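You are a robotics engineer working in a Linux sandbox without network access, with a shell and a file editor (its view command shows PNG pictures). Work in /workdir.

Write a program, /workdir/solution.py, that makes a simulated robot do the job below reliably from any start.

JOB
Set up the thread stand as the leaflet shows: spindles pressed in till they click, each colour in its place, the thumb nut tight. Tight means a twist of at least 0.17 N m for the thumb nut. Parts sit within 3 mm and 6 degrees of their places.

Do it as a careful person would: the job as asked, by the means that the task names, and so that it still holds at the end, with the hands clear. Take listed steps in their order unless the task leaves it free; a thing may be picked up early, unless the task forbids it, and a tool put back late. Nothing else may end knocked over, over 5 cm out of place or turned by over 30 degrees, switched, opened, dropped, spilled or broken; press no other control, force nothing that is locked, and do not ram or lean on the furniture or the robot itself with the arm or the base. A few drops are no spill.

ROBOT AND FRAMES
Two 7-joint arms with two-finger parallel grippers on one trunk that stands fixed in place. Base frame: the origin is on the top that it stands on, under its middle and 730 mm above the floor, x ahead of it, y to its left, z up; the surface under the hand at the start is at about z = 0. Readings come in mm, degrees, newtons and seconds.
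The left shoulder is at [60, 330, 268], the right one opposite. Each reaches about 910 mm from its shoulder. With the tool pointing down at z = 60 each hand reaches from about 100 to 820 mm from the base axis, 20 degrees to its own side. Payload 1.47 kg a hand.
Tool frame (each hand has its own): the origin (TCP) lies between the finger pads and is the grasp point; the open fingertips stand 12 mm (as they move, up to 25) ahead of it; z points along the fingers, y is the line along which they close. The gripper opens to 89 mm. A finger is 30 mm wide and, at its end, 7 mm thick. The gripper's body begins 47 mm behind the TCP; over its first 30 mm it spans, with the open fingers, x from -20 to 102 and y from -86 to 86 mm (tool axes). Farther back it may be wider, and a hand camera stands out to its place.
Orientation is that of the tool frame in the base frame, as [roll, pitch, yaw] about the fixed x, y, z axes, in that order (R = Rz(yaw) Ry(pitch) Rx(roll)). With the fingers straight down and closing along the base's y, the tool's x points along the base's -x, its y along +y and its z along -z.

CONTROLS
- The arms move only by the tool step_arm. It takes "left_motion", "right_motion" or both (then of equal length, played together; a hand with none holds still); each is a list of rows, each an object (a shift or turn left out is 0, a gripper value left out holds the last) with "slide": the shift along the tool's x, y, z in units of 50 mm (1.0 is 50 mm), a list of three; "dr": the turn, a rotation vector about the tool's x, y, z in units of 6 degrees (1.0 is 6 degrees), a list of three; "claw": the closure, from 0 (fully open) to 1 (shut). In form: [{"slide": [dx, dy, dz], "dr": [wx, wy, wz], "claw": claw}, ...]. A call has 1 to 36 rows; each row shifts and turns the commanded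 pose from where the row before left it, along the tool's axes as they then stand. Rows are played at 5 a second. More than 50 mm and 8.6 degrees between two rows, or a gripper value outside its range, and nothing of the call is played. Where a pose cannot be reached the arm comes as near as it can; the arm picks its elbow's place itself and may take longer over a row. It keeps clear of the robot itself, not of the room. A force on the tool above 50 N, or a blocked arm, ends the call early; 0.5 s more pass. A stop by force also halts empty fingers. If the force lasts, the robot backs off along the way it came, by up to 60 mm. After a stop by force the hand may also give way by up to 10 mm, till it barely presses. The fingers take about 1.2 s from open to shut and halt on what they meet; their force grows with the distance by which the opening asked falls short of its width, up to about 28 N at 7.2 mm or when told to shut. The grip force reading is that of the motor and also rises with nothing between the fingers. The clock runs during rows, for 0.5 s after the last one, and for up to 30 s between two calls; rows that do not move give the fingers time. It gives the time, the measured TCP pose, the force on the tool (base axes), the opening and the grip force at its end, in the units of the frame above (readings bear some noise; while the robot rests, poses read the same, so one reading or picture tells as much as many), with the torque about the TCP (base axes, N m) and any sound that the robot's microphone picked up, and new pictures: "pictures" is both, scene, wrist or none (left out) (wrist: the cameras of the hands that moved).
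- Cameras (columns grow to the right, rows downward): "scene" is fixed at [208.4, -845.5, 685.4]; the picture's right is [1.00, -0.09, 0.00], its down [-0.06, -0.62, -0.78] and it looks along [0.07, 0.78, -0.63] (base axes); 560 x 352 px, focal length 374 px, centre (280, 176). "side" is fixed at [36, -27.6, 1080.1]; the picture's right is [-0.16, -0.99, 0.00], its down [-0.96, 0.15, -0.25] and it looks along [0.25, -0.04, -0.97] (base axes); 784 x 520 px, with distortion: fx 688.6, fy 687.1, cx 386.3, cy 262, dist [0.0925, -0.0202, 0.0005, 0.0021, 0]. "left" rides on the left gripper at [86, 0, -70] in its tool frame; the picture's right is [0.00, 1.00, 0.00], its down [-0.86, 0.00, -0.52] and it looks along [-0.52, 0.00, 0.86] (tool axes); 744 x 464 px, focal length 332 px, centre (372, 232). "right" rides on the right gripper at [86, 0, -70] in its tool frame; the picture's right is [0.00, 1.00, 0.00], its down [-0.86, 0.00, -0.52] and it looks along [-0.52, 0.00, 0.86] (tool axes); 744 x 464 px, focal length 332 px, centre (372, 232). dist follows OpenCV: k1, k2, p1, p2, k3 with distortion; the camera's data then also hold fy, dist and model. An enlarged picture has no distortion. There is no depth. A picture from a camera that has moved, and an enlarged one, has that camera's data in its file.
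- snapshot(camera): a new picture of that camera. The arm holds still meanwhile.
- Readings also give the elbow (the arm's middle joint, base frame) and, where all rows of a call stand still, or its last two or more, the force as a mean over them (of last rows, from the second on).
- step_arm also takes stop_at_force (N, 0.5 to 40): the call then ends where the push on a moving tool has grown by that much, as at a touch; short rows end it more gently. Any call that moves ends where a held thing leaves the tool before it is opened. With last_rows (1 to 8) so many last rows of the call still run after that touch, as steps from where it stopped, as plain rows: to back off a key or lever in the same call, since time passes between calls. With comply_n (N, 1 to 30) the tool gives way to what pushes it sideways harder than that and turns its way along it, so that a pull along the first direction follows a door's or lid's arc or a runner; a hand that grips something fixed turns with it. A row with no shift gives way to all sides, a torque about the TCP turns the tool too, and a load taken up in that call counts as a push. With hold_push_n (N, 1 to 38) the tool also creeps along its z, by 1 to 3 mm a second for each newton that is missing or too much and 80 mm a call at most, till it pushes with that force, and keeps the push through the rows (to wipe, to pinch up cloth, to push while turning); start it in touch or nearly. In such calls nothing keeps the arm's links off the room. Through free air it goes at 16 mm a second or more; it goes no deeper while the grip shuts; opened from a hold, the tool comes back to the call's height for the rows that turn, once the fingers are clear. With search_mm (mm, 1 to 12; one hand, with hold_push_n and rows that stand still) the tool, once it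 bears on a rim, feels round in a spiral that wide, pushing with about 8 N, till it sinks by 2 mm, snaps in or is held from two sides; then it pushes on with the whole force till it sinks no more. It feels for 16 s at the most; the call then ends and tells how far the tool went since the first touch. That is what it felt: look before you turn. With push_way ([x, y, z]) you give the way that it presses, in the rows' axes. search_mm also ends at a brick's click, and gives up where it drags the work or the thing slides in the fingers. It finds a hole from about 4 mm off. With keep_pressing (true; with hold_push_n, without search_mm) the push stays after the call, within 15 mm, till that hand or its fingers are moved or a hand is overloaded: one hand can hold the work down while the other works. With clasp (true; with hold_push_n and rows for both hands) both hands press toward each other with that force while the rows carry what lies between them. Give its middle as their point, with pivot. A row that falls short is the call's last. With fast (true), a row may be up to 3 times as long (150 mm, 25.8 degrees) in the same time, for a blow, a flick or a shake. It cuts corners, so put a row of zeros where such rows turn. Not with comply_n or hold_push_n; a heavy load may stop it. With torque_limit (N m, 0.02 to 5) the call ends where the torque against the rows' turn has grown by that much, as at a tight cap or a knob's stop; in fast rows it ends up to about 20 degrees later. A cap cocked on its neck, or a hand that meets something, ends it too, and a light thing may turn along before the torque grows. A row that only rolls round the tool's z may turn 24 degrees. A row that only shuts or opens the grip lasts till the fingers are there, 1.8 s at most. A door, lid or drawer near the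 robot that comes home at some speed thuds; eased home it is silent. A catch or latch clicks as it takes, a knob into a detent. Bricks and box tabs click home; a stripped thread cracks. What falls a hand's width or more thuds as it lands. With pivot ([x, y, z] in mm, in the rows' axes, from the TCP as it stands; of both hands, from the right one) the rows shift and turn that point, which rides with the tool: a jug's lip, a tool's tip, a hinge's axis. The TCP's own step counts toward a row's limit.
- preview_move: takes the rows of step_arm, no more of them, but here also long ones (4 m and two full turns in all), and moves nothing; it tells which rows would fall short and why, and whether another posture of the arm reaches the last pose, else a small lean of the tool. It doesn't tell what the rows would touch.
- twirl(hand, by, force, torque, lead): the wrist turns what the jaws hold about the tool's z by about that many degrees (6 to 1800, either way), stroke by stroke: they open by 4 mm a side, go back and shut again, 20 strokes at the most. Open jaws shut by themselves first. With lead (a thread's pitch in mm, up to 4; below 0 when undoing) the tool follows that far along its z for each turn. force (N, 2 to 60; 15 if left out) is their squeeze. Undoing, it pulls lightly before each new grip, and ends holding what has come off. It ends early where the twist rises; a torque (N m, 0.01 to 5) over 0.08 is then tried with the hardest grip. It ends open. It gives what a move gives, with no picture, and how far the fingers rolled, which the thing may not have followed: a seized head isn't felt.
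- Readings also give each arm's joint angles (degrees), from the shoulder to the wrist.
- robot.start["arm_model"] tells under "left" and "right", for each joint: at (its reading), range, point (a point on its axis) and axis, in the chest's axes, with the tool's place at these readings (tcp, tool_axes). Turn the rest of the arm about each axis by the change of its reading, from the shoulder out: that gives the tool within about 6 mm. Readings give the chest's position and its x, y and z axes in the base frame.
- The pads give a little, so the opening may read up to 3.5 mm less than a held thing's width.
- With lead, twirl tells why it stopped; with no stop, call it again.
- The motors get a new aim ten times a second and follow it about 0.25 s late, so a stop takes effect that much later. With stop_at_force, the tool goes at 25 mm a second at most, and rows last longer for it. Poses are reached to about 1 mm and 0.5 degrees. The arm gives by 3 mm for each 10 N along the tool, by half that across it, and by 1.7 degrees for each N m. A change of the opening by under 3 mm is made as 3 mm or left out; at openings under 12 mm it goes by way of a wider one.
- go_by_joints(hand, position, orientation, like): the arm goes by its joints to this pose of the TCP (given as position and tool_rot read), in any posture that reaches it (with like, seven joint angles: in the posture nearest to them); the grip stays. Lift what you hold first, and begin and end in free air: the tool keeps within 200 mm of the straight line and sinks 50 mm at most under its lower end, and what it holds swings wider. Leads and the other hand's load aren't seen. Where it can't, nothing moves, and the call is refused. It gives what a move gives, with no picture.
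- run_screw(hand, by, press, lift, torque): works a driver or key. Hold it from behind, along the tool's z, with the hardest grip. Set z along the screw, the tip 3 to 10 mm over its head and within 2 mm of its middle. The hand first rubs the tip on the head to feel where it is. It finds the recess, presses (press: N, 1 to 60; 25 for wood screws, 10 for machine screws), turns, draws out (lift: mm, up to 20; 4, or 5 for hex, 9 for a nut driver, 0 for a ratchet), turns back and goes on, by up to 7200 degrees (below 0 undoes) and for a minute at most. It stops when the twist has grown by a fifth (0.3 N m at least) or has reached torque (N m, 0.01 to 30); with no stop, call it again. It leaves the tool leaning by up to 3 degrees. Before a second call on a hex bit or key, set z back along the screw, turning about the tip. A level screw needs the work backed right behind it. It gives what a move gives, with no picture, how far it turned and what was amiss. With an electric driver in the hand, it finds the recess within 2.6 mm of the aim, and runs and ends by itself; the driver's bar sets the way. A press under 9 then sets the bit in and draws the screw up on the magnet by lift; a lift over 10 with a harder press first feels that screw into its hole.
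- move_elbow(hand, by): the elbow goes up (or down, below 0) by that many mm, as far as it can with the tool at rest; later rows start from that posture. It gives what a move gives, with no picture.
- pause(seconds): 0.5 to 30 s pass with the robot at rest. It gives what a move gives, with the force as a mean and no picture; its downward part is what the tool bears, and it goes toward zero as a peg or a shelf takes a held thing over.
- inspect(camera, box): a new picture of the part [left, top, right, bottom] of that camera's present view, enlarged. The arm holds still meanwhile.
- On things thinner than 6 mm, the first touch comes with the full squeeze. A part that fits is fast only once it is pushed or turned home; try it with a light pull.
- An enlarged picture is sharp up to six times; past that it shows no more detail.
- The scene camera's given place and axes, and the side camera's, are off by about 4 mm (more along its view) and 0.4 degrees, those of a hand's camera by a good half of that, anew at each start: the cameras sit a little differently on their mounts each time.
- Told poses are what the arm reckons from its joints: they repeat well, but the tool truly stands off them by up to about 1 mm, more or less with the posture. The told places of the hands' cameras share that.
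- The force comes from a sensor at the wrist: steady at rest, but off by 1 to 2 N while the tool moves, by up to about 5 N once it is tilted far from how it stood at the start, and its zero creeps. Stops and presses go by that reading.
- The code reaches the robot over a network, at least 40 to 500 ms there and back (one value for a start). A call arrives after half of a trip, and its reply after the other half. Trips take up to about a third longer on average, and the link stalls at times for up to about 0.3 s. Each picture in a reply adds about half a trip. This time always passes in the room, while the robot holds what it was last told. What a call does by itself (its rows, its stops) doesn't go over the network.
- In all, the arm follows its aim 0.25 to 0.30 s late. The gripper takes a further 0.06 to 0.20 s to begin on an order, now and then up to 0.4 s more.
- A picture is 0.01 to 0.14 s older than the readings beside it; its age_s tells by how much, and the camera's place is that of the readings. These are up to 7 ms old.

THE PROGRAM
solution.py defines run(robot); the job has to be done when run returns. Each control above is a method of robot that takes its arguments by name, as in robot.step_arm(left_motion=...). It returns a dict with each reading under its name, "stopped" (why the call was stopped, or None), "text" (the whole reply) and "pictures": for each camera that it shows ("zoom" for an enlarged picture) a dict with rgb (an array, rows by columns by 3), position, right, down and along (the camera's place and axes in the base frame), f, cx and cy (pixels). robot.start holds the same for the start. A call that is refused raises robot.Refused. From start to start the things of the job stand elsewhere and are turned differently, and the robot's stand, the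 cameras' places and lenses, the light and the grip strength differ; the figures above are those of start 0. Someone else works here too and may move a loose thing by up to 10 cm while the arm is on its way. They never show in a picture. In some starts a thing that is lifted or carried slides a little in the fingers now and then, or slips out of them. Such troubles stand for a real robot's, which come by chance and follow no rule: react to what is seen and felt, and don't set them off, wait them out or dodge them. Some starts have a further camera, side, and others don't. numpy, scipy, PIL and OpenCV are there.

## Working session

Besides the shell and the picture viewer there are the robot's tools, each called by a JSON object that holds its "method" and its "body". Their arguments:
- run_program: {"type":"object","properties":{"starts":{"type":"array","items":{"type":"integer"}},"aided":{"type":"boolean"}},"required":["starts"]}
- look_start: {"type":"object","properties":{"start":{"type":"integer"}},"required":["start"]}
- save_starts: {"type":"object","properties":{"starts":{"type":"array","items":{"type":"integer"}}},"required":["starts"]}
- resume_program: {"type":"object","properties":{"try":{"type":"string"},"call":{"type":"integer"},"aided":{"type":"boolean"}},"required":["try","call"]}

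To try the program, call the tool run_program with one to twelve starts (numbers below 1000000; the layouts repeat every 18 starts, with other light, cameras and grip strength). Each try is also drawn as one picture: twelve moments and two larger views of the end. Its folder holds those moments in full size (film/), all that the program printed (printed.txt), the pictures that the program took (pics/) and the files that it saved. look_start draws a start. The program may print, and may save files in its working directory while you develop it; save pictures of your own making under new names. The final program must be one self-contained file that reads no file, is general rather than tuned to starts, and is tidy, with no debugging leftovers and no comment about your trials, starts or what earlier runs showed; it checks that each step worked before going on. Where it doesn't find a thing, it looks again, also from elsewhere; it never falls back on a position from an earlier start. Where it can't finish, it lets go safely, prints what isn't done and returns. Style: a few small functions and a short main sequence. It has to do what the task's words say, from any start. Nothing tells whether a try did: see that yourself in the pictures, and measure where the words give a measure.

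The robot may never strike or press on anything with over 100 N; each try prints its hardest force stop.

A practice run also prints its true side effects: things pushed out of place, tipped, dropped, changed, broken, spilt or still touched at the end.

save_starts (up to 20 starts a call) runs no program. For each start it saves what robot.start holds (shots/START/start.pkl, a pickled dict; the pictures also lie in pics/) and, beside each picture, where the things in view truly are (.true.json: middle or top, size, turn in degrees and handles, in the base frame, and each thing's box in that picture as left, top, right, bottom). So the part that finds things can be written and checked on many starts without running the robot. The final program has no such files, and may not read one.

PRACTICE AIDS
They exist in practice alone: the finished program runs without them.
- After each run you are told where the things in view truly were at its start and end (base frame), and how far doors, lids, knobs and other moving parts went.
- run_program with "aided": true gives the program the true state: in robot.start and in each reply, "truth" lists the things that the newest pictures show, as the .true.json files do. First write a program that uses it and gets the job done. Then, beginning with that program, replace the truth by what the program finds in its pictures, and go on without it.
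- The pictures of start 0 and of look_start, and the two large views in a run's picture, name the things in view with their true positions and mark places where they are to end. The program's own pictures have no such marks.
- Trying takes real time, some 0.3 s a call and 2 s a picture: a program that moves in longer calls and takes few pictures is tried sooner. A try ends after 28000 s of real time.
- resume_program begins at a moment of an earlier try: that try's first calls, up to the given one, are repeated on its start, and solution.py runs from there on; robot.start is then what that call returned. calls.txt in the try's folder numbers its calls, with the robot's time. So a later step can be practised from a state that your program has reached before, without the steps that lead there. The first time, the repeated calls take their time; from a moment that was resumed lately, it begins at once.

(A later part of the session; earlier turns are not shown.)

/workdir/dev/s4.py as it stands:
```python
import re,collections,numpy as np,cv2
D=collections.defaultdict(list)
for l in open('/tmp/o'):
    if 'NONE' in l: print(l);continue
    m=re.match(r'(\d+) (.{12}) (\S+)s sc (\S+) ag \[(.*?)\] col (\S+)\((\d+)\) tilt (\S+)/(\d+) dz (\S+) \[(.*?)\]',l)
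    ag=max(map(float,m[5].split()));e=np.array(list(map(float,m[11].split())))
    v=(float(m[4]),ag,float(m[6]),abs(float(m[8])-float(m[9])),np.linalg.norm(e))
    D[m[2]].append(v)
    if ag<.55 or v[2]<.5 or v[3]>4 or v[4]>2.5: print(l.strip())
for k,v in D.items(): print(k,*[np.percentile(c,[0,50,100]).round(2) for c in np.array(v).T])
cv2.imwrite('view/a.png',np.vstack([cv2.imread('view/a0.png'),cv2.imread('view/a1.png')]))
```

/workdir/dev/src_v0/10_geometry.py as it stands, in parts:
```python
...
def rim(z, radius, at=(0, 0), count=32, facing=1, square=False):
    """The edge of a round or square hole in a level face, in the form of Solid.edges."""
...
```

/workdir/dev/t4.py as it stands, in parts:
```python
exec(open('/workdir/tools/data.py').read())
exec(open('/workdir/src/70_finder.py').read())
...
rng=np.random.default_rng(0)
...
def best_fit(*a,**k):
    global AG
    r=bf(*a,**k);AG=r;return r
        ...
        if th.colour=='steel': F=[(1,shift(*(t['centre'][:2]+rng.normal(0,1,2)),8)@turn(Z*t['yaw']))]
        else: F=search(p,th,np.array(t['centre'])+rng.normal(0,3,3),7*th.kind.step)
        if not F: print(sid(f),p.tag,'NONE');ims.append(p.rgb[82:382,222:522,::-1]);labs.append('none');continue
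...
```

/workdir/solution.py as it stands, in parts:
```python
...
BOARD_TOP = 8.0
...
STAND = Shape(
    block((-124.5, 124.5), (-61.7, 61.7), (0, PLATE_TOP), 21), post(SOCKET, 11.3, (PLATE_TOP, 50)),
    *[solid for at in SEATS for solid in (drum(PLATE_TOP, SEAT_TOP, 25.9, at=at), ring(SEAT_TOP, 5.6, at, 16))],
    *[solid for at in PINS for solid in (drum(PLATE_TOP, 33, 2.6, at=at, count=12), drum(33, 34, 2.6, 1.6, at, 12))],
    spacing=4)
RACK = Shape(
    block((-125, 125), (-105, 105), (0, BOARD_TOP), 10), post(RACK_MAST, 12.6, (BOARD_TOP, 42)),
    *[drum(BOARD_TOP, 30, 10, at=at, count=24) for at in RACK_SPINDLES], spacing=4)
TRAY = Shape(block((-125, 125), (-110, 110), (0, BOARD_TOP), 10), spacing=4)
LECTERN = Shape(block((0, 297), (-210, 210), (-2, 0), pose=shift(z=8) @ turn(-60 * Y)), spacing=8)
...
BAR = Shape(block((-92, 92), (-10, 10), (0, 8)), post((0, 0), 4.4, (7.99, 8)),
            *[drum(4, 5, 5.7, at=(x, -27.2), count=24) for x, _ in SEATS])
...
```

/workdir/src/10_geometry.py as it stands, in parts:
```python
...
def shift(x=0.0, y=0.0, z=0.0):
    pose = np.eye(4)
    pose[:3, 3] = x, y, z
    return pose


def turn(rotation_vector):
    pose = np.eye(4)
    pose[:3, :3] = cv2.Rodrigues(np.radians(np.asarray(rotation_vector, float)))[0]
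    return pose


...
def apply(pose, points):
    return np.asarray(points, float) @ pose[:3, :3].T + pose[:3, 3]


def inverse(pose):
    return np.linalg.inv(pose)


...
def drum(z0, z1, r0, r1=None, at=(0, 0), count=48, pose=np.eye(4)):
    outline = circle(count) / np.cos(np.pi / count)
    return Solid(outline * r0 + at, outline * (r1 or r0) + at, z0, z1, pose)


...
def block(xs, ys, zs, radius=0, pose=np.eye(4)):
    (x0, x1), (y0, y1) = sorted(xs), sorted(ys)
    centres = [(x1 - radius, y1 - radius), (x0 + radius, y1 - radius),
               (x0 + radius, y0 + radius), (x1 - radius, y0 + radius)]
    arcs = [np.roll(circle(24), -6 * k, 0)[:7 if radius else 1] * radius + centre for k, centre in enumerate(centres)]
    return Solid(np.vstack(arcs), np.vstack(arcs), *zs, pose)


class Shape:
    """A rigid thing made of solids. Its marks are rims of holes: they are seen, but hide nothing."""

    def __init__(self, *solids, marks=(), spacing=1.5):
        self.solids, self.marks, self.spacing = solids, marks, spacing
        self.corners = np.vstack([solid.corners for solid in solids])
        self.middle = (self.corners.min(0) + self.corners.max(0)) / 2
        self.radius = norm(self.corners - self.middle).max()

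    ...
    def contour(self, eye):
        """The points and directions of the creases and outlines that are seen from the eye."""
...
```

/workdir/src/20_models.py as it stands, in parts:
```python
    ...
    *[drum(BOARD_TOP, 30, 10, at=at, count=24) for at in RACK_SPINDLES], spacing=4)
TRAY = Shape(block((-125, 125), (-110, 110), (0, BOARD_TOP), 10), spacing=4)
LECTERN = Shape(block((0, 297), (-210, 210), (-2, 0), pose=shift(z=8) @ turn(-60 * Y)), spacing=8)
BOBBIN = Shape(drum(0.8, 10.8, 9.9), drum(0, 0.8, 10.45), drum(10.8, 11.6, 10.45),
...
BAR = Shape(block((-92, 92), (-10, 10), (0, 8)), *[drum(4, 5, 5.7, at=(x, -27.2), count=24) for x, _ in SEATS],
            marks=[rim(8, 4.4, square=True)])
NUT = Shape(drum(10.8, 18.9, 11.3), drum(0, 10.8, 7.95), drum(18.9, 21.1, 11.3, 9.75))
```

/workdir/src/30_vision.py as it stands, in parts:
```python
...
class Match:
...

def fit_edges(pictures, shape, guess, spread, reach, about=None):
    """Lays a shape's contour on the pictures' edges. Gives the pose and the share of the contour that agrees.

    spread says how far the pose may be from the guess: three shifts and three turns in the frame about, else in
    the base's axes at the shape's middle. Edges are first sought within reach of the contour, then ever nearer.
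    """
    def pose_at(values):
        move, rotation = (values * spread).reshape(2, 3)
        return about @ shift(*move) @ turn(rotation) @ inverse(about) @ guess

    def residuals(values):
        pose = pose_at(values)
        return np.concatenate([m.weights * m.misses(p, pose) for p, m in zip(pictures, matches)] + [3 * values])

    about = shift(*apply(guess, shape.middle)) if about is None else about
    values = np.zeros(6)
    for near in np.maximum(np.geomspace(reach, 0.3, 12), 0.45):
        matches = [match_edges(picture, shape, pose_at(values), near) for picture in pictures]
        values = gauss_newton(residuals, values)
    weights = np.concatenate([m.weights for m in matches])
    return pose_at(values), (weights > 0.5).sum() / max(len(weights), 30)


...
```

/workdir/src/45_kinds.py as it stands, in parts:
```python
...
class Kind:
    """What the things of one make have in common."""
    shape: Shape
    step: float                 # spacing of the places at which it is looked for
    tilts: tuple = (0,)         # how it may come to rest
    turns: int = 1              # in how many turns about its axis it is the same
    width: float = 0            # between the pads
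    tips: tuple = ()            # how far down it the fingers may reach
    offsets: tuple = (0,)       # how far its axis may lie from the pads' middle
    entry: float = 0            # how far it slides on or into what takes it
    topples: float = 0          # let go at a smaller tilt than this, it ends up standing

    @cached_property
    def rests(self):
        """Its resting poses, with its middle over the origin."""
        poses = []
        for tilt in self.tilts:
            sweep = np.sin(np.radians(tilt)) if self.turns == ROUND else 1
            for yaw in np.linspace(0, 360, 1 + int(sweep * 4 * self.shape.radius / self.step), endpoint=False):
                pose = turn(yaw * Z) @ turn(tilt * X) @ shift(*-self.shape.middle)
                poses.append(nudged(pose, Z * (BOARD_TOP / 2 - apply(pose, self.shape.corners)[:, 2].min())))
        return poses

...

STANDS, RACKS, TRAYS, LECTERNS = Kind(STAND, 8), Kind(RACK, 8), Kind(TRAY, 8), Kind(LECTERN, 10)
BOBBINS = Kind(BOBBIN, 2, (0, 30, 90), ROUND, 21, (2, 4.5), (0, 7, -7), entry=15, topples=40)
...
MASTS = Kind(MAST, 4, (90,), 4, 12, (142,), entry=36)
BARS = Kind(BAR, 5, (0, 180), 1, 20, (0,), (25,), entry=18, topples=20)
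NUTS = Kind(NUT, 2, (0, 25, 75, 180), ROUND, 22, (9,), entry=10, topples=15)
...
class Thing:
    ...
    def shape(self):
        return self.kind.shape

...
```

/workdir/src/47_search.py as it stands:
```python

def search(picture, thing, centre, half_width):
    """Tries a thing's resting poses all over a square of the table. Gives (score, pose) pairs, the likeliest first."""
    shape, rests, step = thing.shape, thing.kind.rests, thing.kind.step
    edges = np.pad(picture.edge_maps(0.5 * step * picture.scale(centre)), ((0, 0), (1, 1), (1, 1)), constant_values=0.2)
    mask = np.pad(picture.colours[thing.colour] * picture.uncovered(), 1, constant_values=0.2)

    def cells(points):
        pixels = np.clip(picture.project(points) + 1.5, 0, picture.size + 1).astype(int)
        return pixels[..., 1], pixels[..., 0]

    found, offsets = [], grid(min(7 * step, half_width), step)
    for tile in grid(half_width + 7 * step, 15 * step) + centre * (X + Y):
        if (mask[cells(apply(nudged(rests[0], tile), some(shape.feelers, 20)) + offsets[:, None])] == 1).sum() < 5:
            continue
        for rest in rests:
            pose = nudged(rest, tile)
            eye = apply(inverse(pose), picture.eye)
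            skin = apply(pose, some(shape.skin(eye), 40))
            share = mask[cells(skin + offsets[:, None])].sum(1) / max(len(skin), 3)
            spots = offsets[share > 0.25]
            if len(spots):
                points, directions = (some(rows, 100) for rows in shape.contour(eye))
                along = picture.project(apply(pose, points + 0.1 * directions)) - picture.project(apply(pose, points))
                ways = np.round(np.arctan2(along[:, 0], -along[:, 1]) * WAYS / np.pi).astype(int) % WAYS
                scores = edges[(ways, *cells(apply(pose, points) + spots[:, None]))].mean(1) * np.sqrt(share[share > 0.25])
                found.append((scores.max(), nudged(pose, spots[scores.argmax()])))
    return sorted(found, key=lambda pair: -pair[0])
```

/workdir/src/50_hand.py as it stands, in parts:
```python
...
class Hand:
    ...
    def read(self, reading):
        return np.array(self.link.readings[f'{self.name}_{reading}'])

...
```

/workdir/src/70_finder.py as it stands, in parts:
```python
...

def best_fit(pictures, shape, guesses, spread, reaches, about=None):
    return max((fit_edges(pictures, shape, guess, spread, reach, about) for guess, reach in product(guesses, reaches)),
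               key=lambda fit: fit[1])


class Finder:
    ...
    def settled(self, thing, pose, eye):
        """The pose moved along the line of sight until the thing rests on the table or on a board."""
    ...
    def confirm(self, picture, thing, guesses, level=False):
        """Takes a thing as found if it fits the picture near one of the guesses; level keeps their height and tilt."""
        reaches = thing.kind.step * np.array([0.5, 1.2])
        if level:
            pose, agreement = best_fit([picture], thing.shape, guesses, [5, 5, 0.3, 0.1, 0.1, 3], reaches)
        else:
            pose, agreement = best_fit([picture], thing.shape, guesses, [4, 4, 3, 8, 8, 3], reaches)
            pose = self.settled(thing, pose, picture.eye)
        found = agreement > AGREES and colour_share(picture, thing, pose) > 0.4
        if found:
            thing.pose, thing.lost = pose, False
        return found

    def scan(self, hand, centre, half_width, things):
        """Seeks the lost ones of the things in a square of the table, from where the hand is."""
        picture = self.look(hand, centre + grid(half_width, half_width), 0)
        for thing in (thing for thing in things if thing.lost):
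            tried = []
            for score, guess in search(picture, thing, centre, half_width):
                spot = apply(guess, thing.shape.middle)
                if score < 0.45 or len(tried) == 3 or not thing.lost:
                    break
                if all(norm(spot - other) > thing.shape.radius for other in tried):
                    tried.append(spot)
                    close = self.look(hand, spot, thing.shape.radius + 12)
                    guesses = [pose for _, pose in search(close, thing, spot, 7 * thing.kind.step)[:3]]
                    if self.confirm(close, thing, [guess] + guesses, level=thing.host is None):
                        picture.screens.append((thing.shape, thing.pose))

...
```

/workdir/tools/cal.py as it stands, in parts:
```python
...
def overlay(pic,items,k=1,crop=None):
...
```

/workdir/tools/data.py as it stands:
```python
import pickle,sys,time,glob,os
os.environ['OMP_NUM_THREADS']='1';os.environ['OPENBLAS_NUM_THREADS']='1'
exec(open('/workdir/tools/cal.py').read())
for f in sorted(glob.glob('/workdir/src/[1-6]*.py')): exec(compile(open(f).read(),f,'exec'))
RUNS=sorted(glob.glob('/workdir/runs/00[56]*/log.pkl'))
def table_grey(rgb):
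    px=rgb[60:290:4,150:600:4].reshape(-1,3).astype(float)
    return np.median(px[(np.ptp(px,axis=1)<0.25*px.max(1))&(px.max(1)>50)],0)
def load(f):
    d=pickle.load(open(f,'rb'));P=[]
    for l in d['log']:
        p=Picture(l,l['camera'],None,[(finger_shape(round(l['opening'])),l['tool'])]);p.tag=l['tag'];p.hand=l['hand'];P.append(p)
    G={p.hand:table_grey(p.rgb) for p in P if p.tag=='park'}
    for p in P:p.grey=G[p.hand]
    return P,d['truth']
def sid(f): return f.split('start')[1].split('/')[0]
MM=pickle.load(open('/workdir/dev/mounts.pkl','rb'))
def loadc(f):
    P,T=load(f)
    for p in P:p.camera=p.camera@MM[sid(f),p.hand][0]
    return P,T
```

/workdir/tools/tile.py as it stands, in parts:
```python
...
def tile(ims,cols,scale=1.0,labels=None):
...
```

View /workdir/view/a.png

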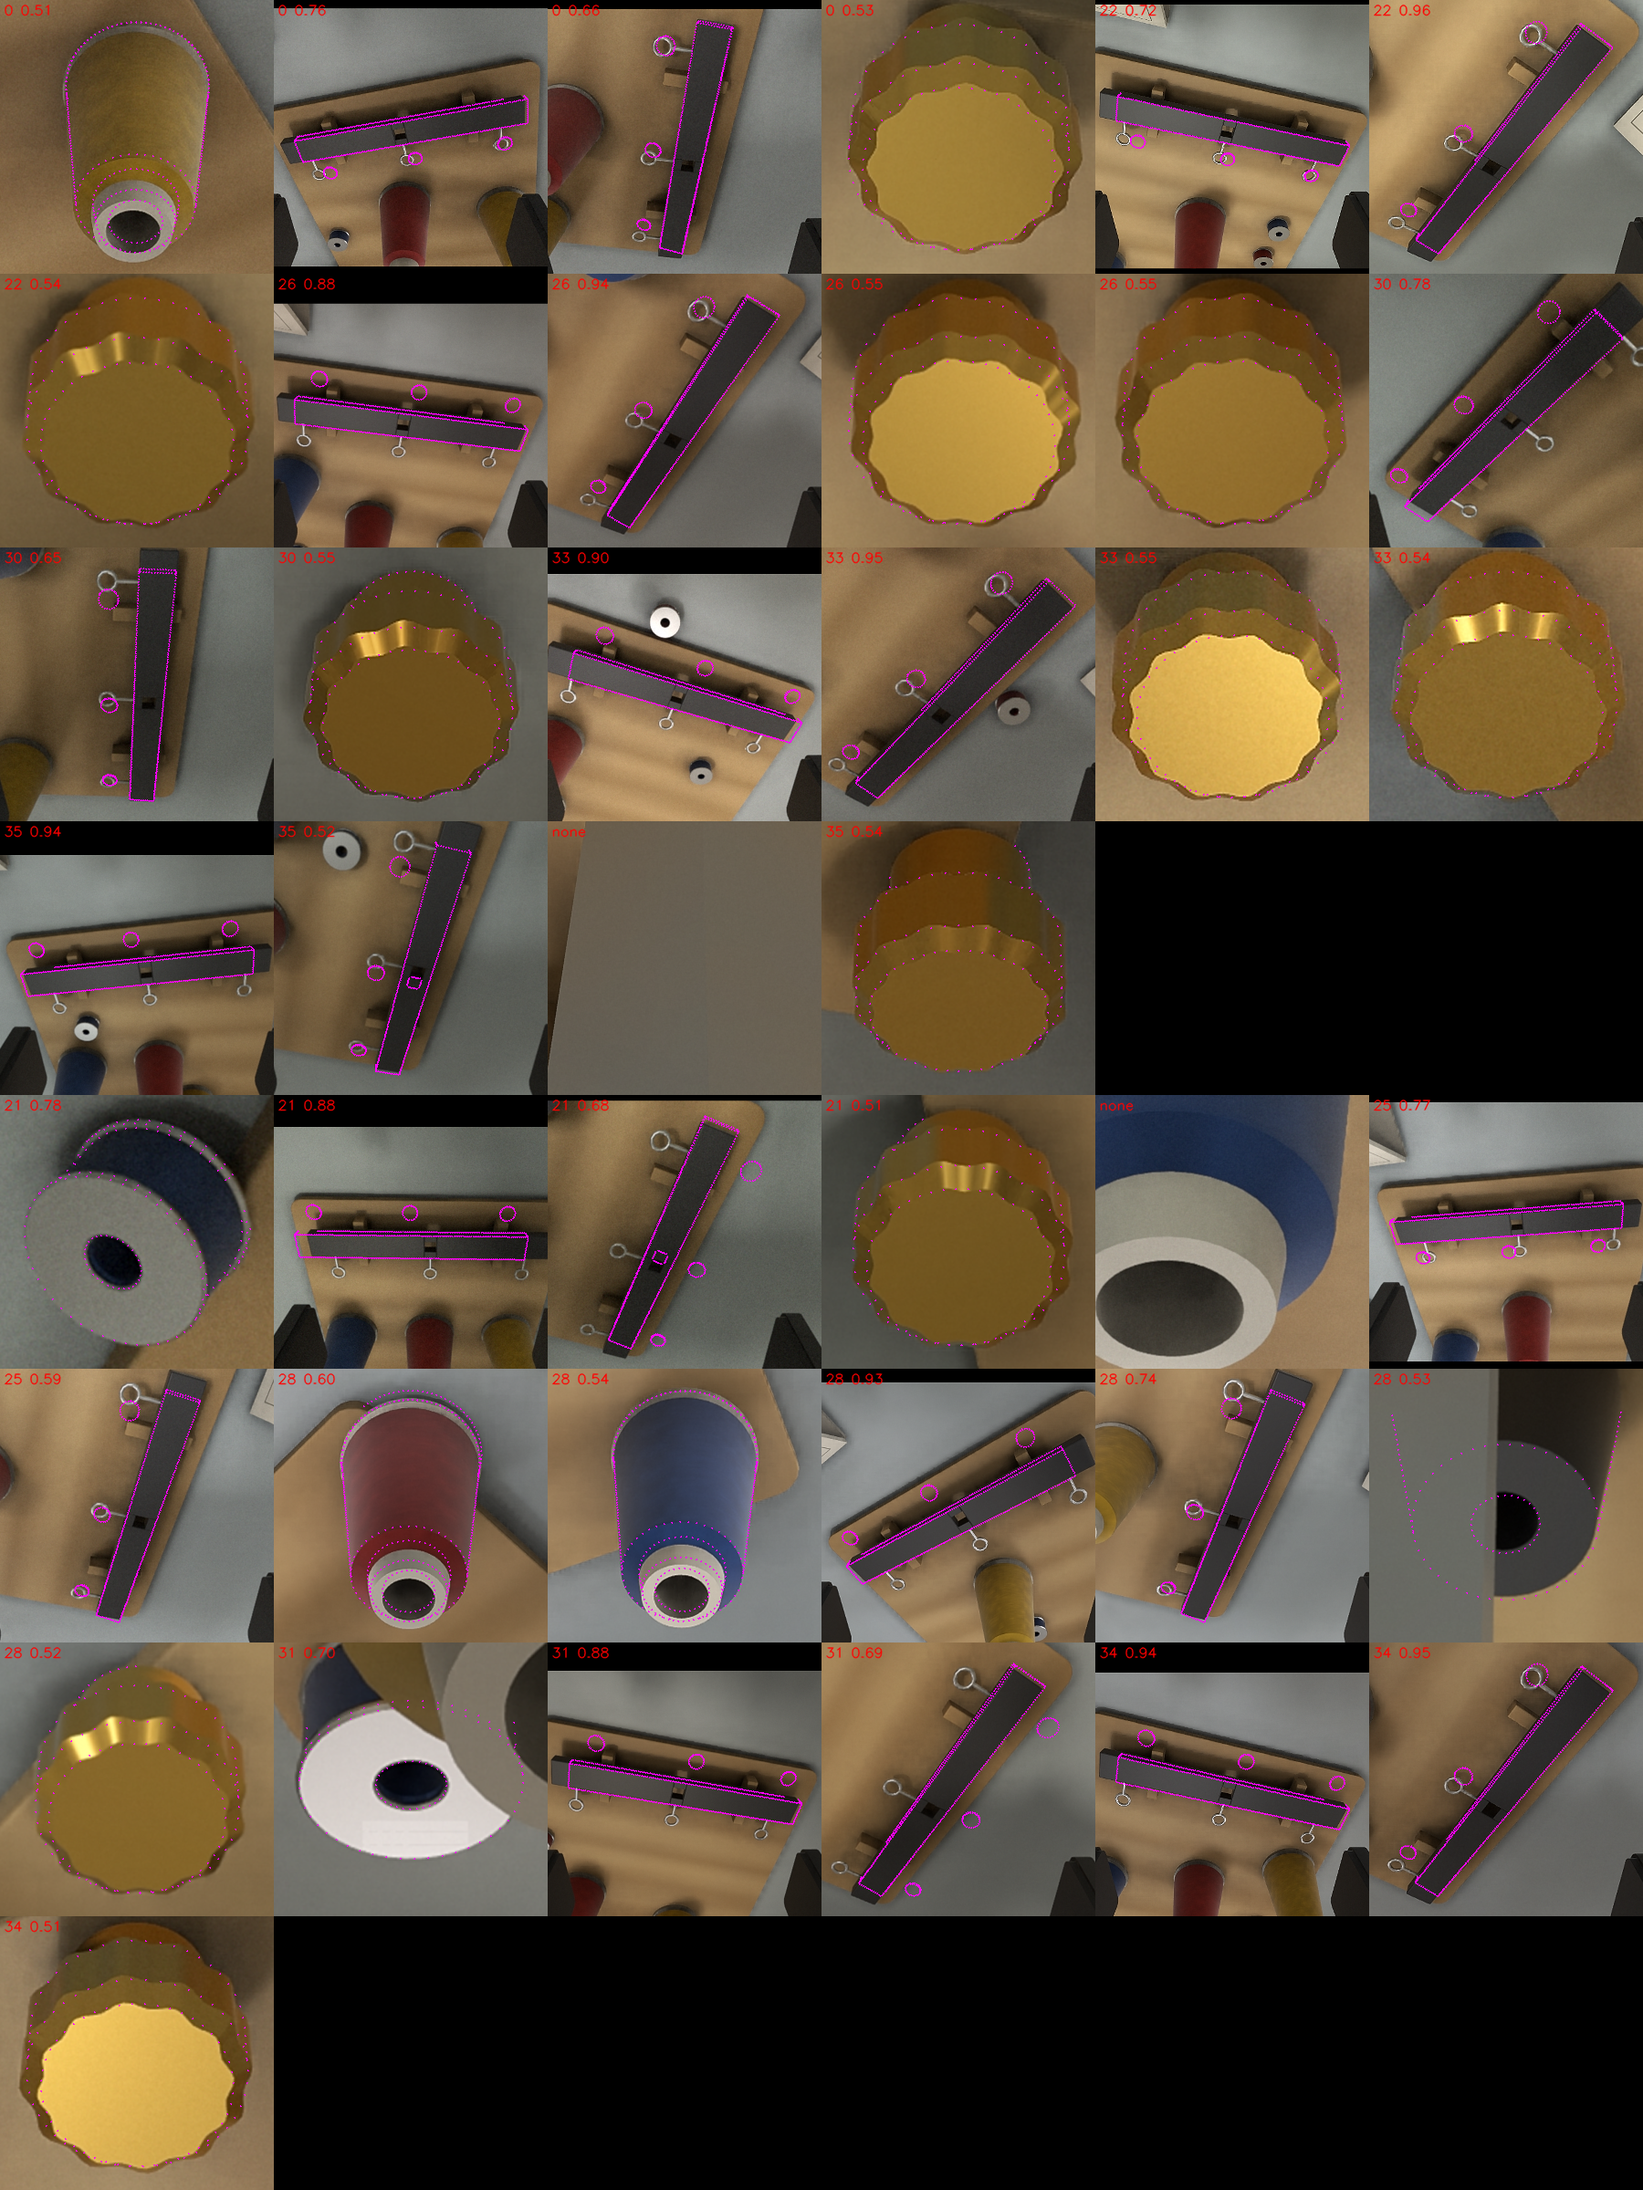

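```bash
cd /workdir && cat > tools/ed.py <<'E'
import glob
def ed(key,*pairs):
    p=glob.glob(f'/workdir/src/{key}*.py')[0] if '/' not in key else key
    s=open(p).read()
    for a,b in zip(pairs[::2],pairs[1::2]):
        assert s.count(a)==1,(key,s.count(a),a)
        s=s.replace(a,b)
    open(p,'w').write(s)
E
python - <<'E'
import sys;sys.path.insert(0,'/workdir/tools')
from ed import ed
ed('10','''marks=(), spacing=1.5):
        self.solids, self.marks, self.spacing = solids, marks, spacing''','''marks=(), spacing=1.5, true_to=0.45):
        self.solids, self.marks, self.spacing, self.true_to = solids, marks, spacing, true_to''')
ed('20','''drum(18.9, 21.1, 11.3, 9.75))''','''drum(18.9, 21.1, 11.3, 9.75), true_to=0.9)''',
'''marks=[rim(8, 4.4, square=True)])''','''marks=[rim(8, 4.4, square=True)], spacing=3)''',
'''TRAY = Shape(block((-125, 125), (-110, 110), (0, BOARD_TOP), 10), spacing=4)''','''TRAY = Shape(block((-125, 125), (-110, 110), (0, BOARD_TOP), 10),
             *[block((75, 115), (y - 4, y + 4), (BOARD_TOP, 20)) for y in (-55, 55)], spacing=4)''')
ed('30','spread, reach, about=None):','spread, reach, about=None, in_view=0.0):',
'''np.maximum(np.geomspace(reach, 0.3, 12), 0.45)''','''np.maximum(np.geomspace(reach, 0.7 * shape.true_to, 12), shape.true_to)''',
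'''    return pose_at(values), (weights > 0.5).sum() / max(len(weights), 30)''','''    whole = sum(len(shape.contour(apply(inverse(guess), picture.eye))[0]) for picture in pictures)
    return pose_at(values), (weights > 0.5).sum() / max(len(weights), in_view * whole, 30)''')
ed('45','''    topples: float = 0 ''','''    levels: tuple = (BOARD_TOP / 2,)
    topples: float = 0 ''','''        for tilt in self.tilts:
''','''        for tilt, level in product(self.tilts, self.levels):
''','Z * (BOARD_TOP / 2 - apply','Z * (level - apply',
'Kind(BAR, 5, (0, 180), 1, 20, (0,), (25,), entry=18, topples=20)','Kind(BAR, 5, (0,), 1, 20, (0,), (25,), entry=18, topples=20, levels=(4, 20))',
'Kind(STAND, 8), Kind(RACK, 8), Kind(TRAY, 8), Kind(LECTERN, 10)','Kind(STAND, 8), Kind(RACK, 8, levels=(0,)), Kind(TRAY, 8, levels=(0,)), Kind(LECTERN, 10, levels=(7,))')
ed('47','def search(picture, thing, centre, half_width):','def search(picture, thing, centre, half_width, step):',
'shape, rests, step = thing.shape, thing.kind.rests, thing.kind.step','shape, rests = thing.shape, thing.kind.rests')
ed('70','spread, reaches, about=None):','spread, reaches, **options):','spread, reach, about)','spread, reach, **options)',
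'''[5, 5, 0.3, 0.1, 0.1, 3], reaches)''','''[5, 5, 0.3, 0.1, 0.1, 3], reaches, in_view=0.4)''',
'''            pose, agreement = best_fit([picture], thing.shape, guesses, [4, 4, 3, 8, 8, 3], reaches)
''','''            guesses = [self.settled(thing, guess, picture.eye) for guess in guesses]
            pose, agreement = best_fit([picture], thing.shape, guesses, [4, 4, 1, 8, 8, 3], reaches, in_view=0.7)
''','np.array([0.5, 1.2])','np.array([0.4, 1.0])',
'search(picture, thing, centre, half_width)','search(picture, thing, centre, half_width, thing.kind.step)',
'search(close, thing, spot, 7 * thing.kind.step)','search(close, thing, spot, 3.5 * thing.kind.step, thing.kind.step / 2)')
ed('/workdir/dev/t4.py',"F=search(p,th,np.array(t['centre'])+rng.normal(0,3,3),7*th.kind.step)","F=search(p,th,np.array(t['centre'])+rng.normal(0,1.5,3),3.5*th.kind.step,th.kind.step/2)")
E
python dev/t4.py 0 > /tmp/o0 & python dev/t4.py 1 > /tmp/o1; wait; cat /tmp/o0 /tmp/o1 | sort -k2,3 -s > /tmp/o; python dev/s4.py
python - <<'E'
exec(open('/workdir/tools/data.py').read())
ims=[]
for f in RUNS[:2]:
    P,T=loadc(f)
    t=[t for t in T if t['name']=='parts board' and t['size'][2]<30][0]
    for p in P:
        if p.tag=='thread guide bar':
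            pose,ag=fit_edges([p],TRAY,shift(*t['centre'][:2])@turn(Z*(t['yaw']+90)),[3,3,.3,.1,.1,2],3)
            ims.append(overlay(p,[(TRAY,pose)]))
cv2.imwrite('view/b.png',tile(ims,2,1))
E
```

```text
21 blue bobbin  0.4s sc 0.82 ag [0.83] col 0.90(0) tilt 27.5/28 dz 0.0 [ 0.7 -2.3 -1.1]
31 blue bobbin  0.3s sc 0.33 ag [0.61] col 0.29(0) tilt 1.3/0 dz 0.0 [-0.1 -1.  -0.2]
35 cone holder NONE

28 cone holder  0.4s sc 0.34 ag [0.51] col 0.51(0) tilt 0.0/0 dz 0.0 [0.1 0.8 0. ]
25 red bobbin NONE

blue bobbin  [0.33 0.87 0.96] [0.61 0.87 0.99] [0.29 0.91 1.  ] [0.  0.  1.4] [0.3  0.89 2.64]
blue thread  [0.66 0.86 0.9 ] [0.71 0.87 0.89] [0.98 1.   1.  ] [0. 0. 1.] [0.1  0.71 1.36]
cone holder  [0.34 0.83 0.95] [0.51 0.96 0.99] [0.51 0.99 1.  ] [0.  0.  0.7] [0.1  0.66 1.22]
mast         [1. 1. 1.] [0.68 0.92 0.94] [1. 1. 1.] [0.  0.  0.2] [0.1  0.6  1.51]
red bobbin   [0.84 0.92 0.97] [0.78 0.87 0.97] [0.86 0.96 1.  ] [0.  0.  1.2] [0.24 0.54 1.7 ]
red thread c [0.76 0.84 0.89] [0.8  0.86 0.89] [0.98 1.   1.  ] [0. 0. 0.] [0.   0.54 0.92]
spindle      [1. 1. 1.] [0.71 0.9  0.94] [1. 1. 1.] [0.  0.  0.1] [0.14 0.45 1.28]
thread guide [0.61 0.78 0.94] [0.82 0.9  0.96] [0.68 0.98 1.  ] [0. 0. 0.] [0.37 1.04 1.77]
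thumb nut    [0.61 0.73 0.83] [0.82 0.88 0.93] [0.96 1.   1.  ] [0. 0. 0.] [0.41 0.75 1.19]
yellow threa [0.66 0.78 0.87] [0.65 0.82 0.88] [0.92 0.99 1.  ] [0.  0.  1.9] [0.36 0.79 1.66]
```

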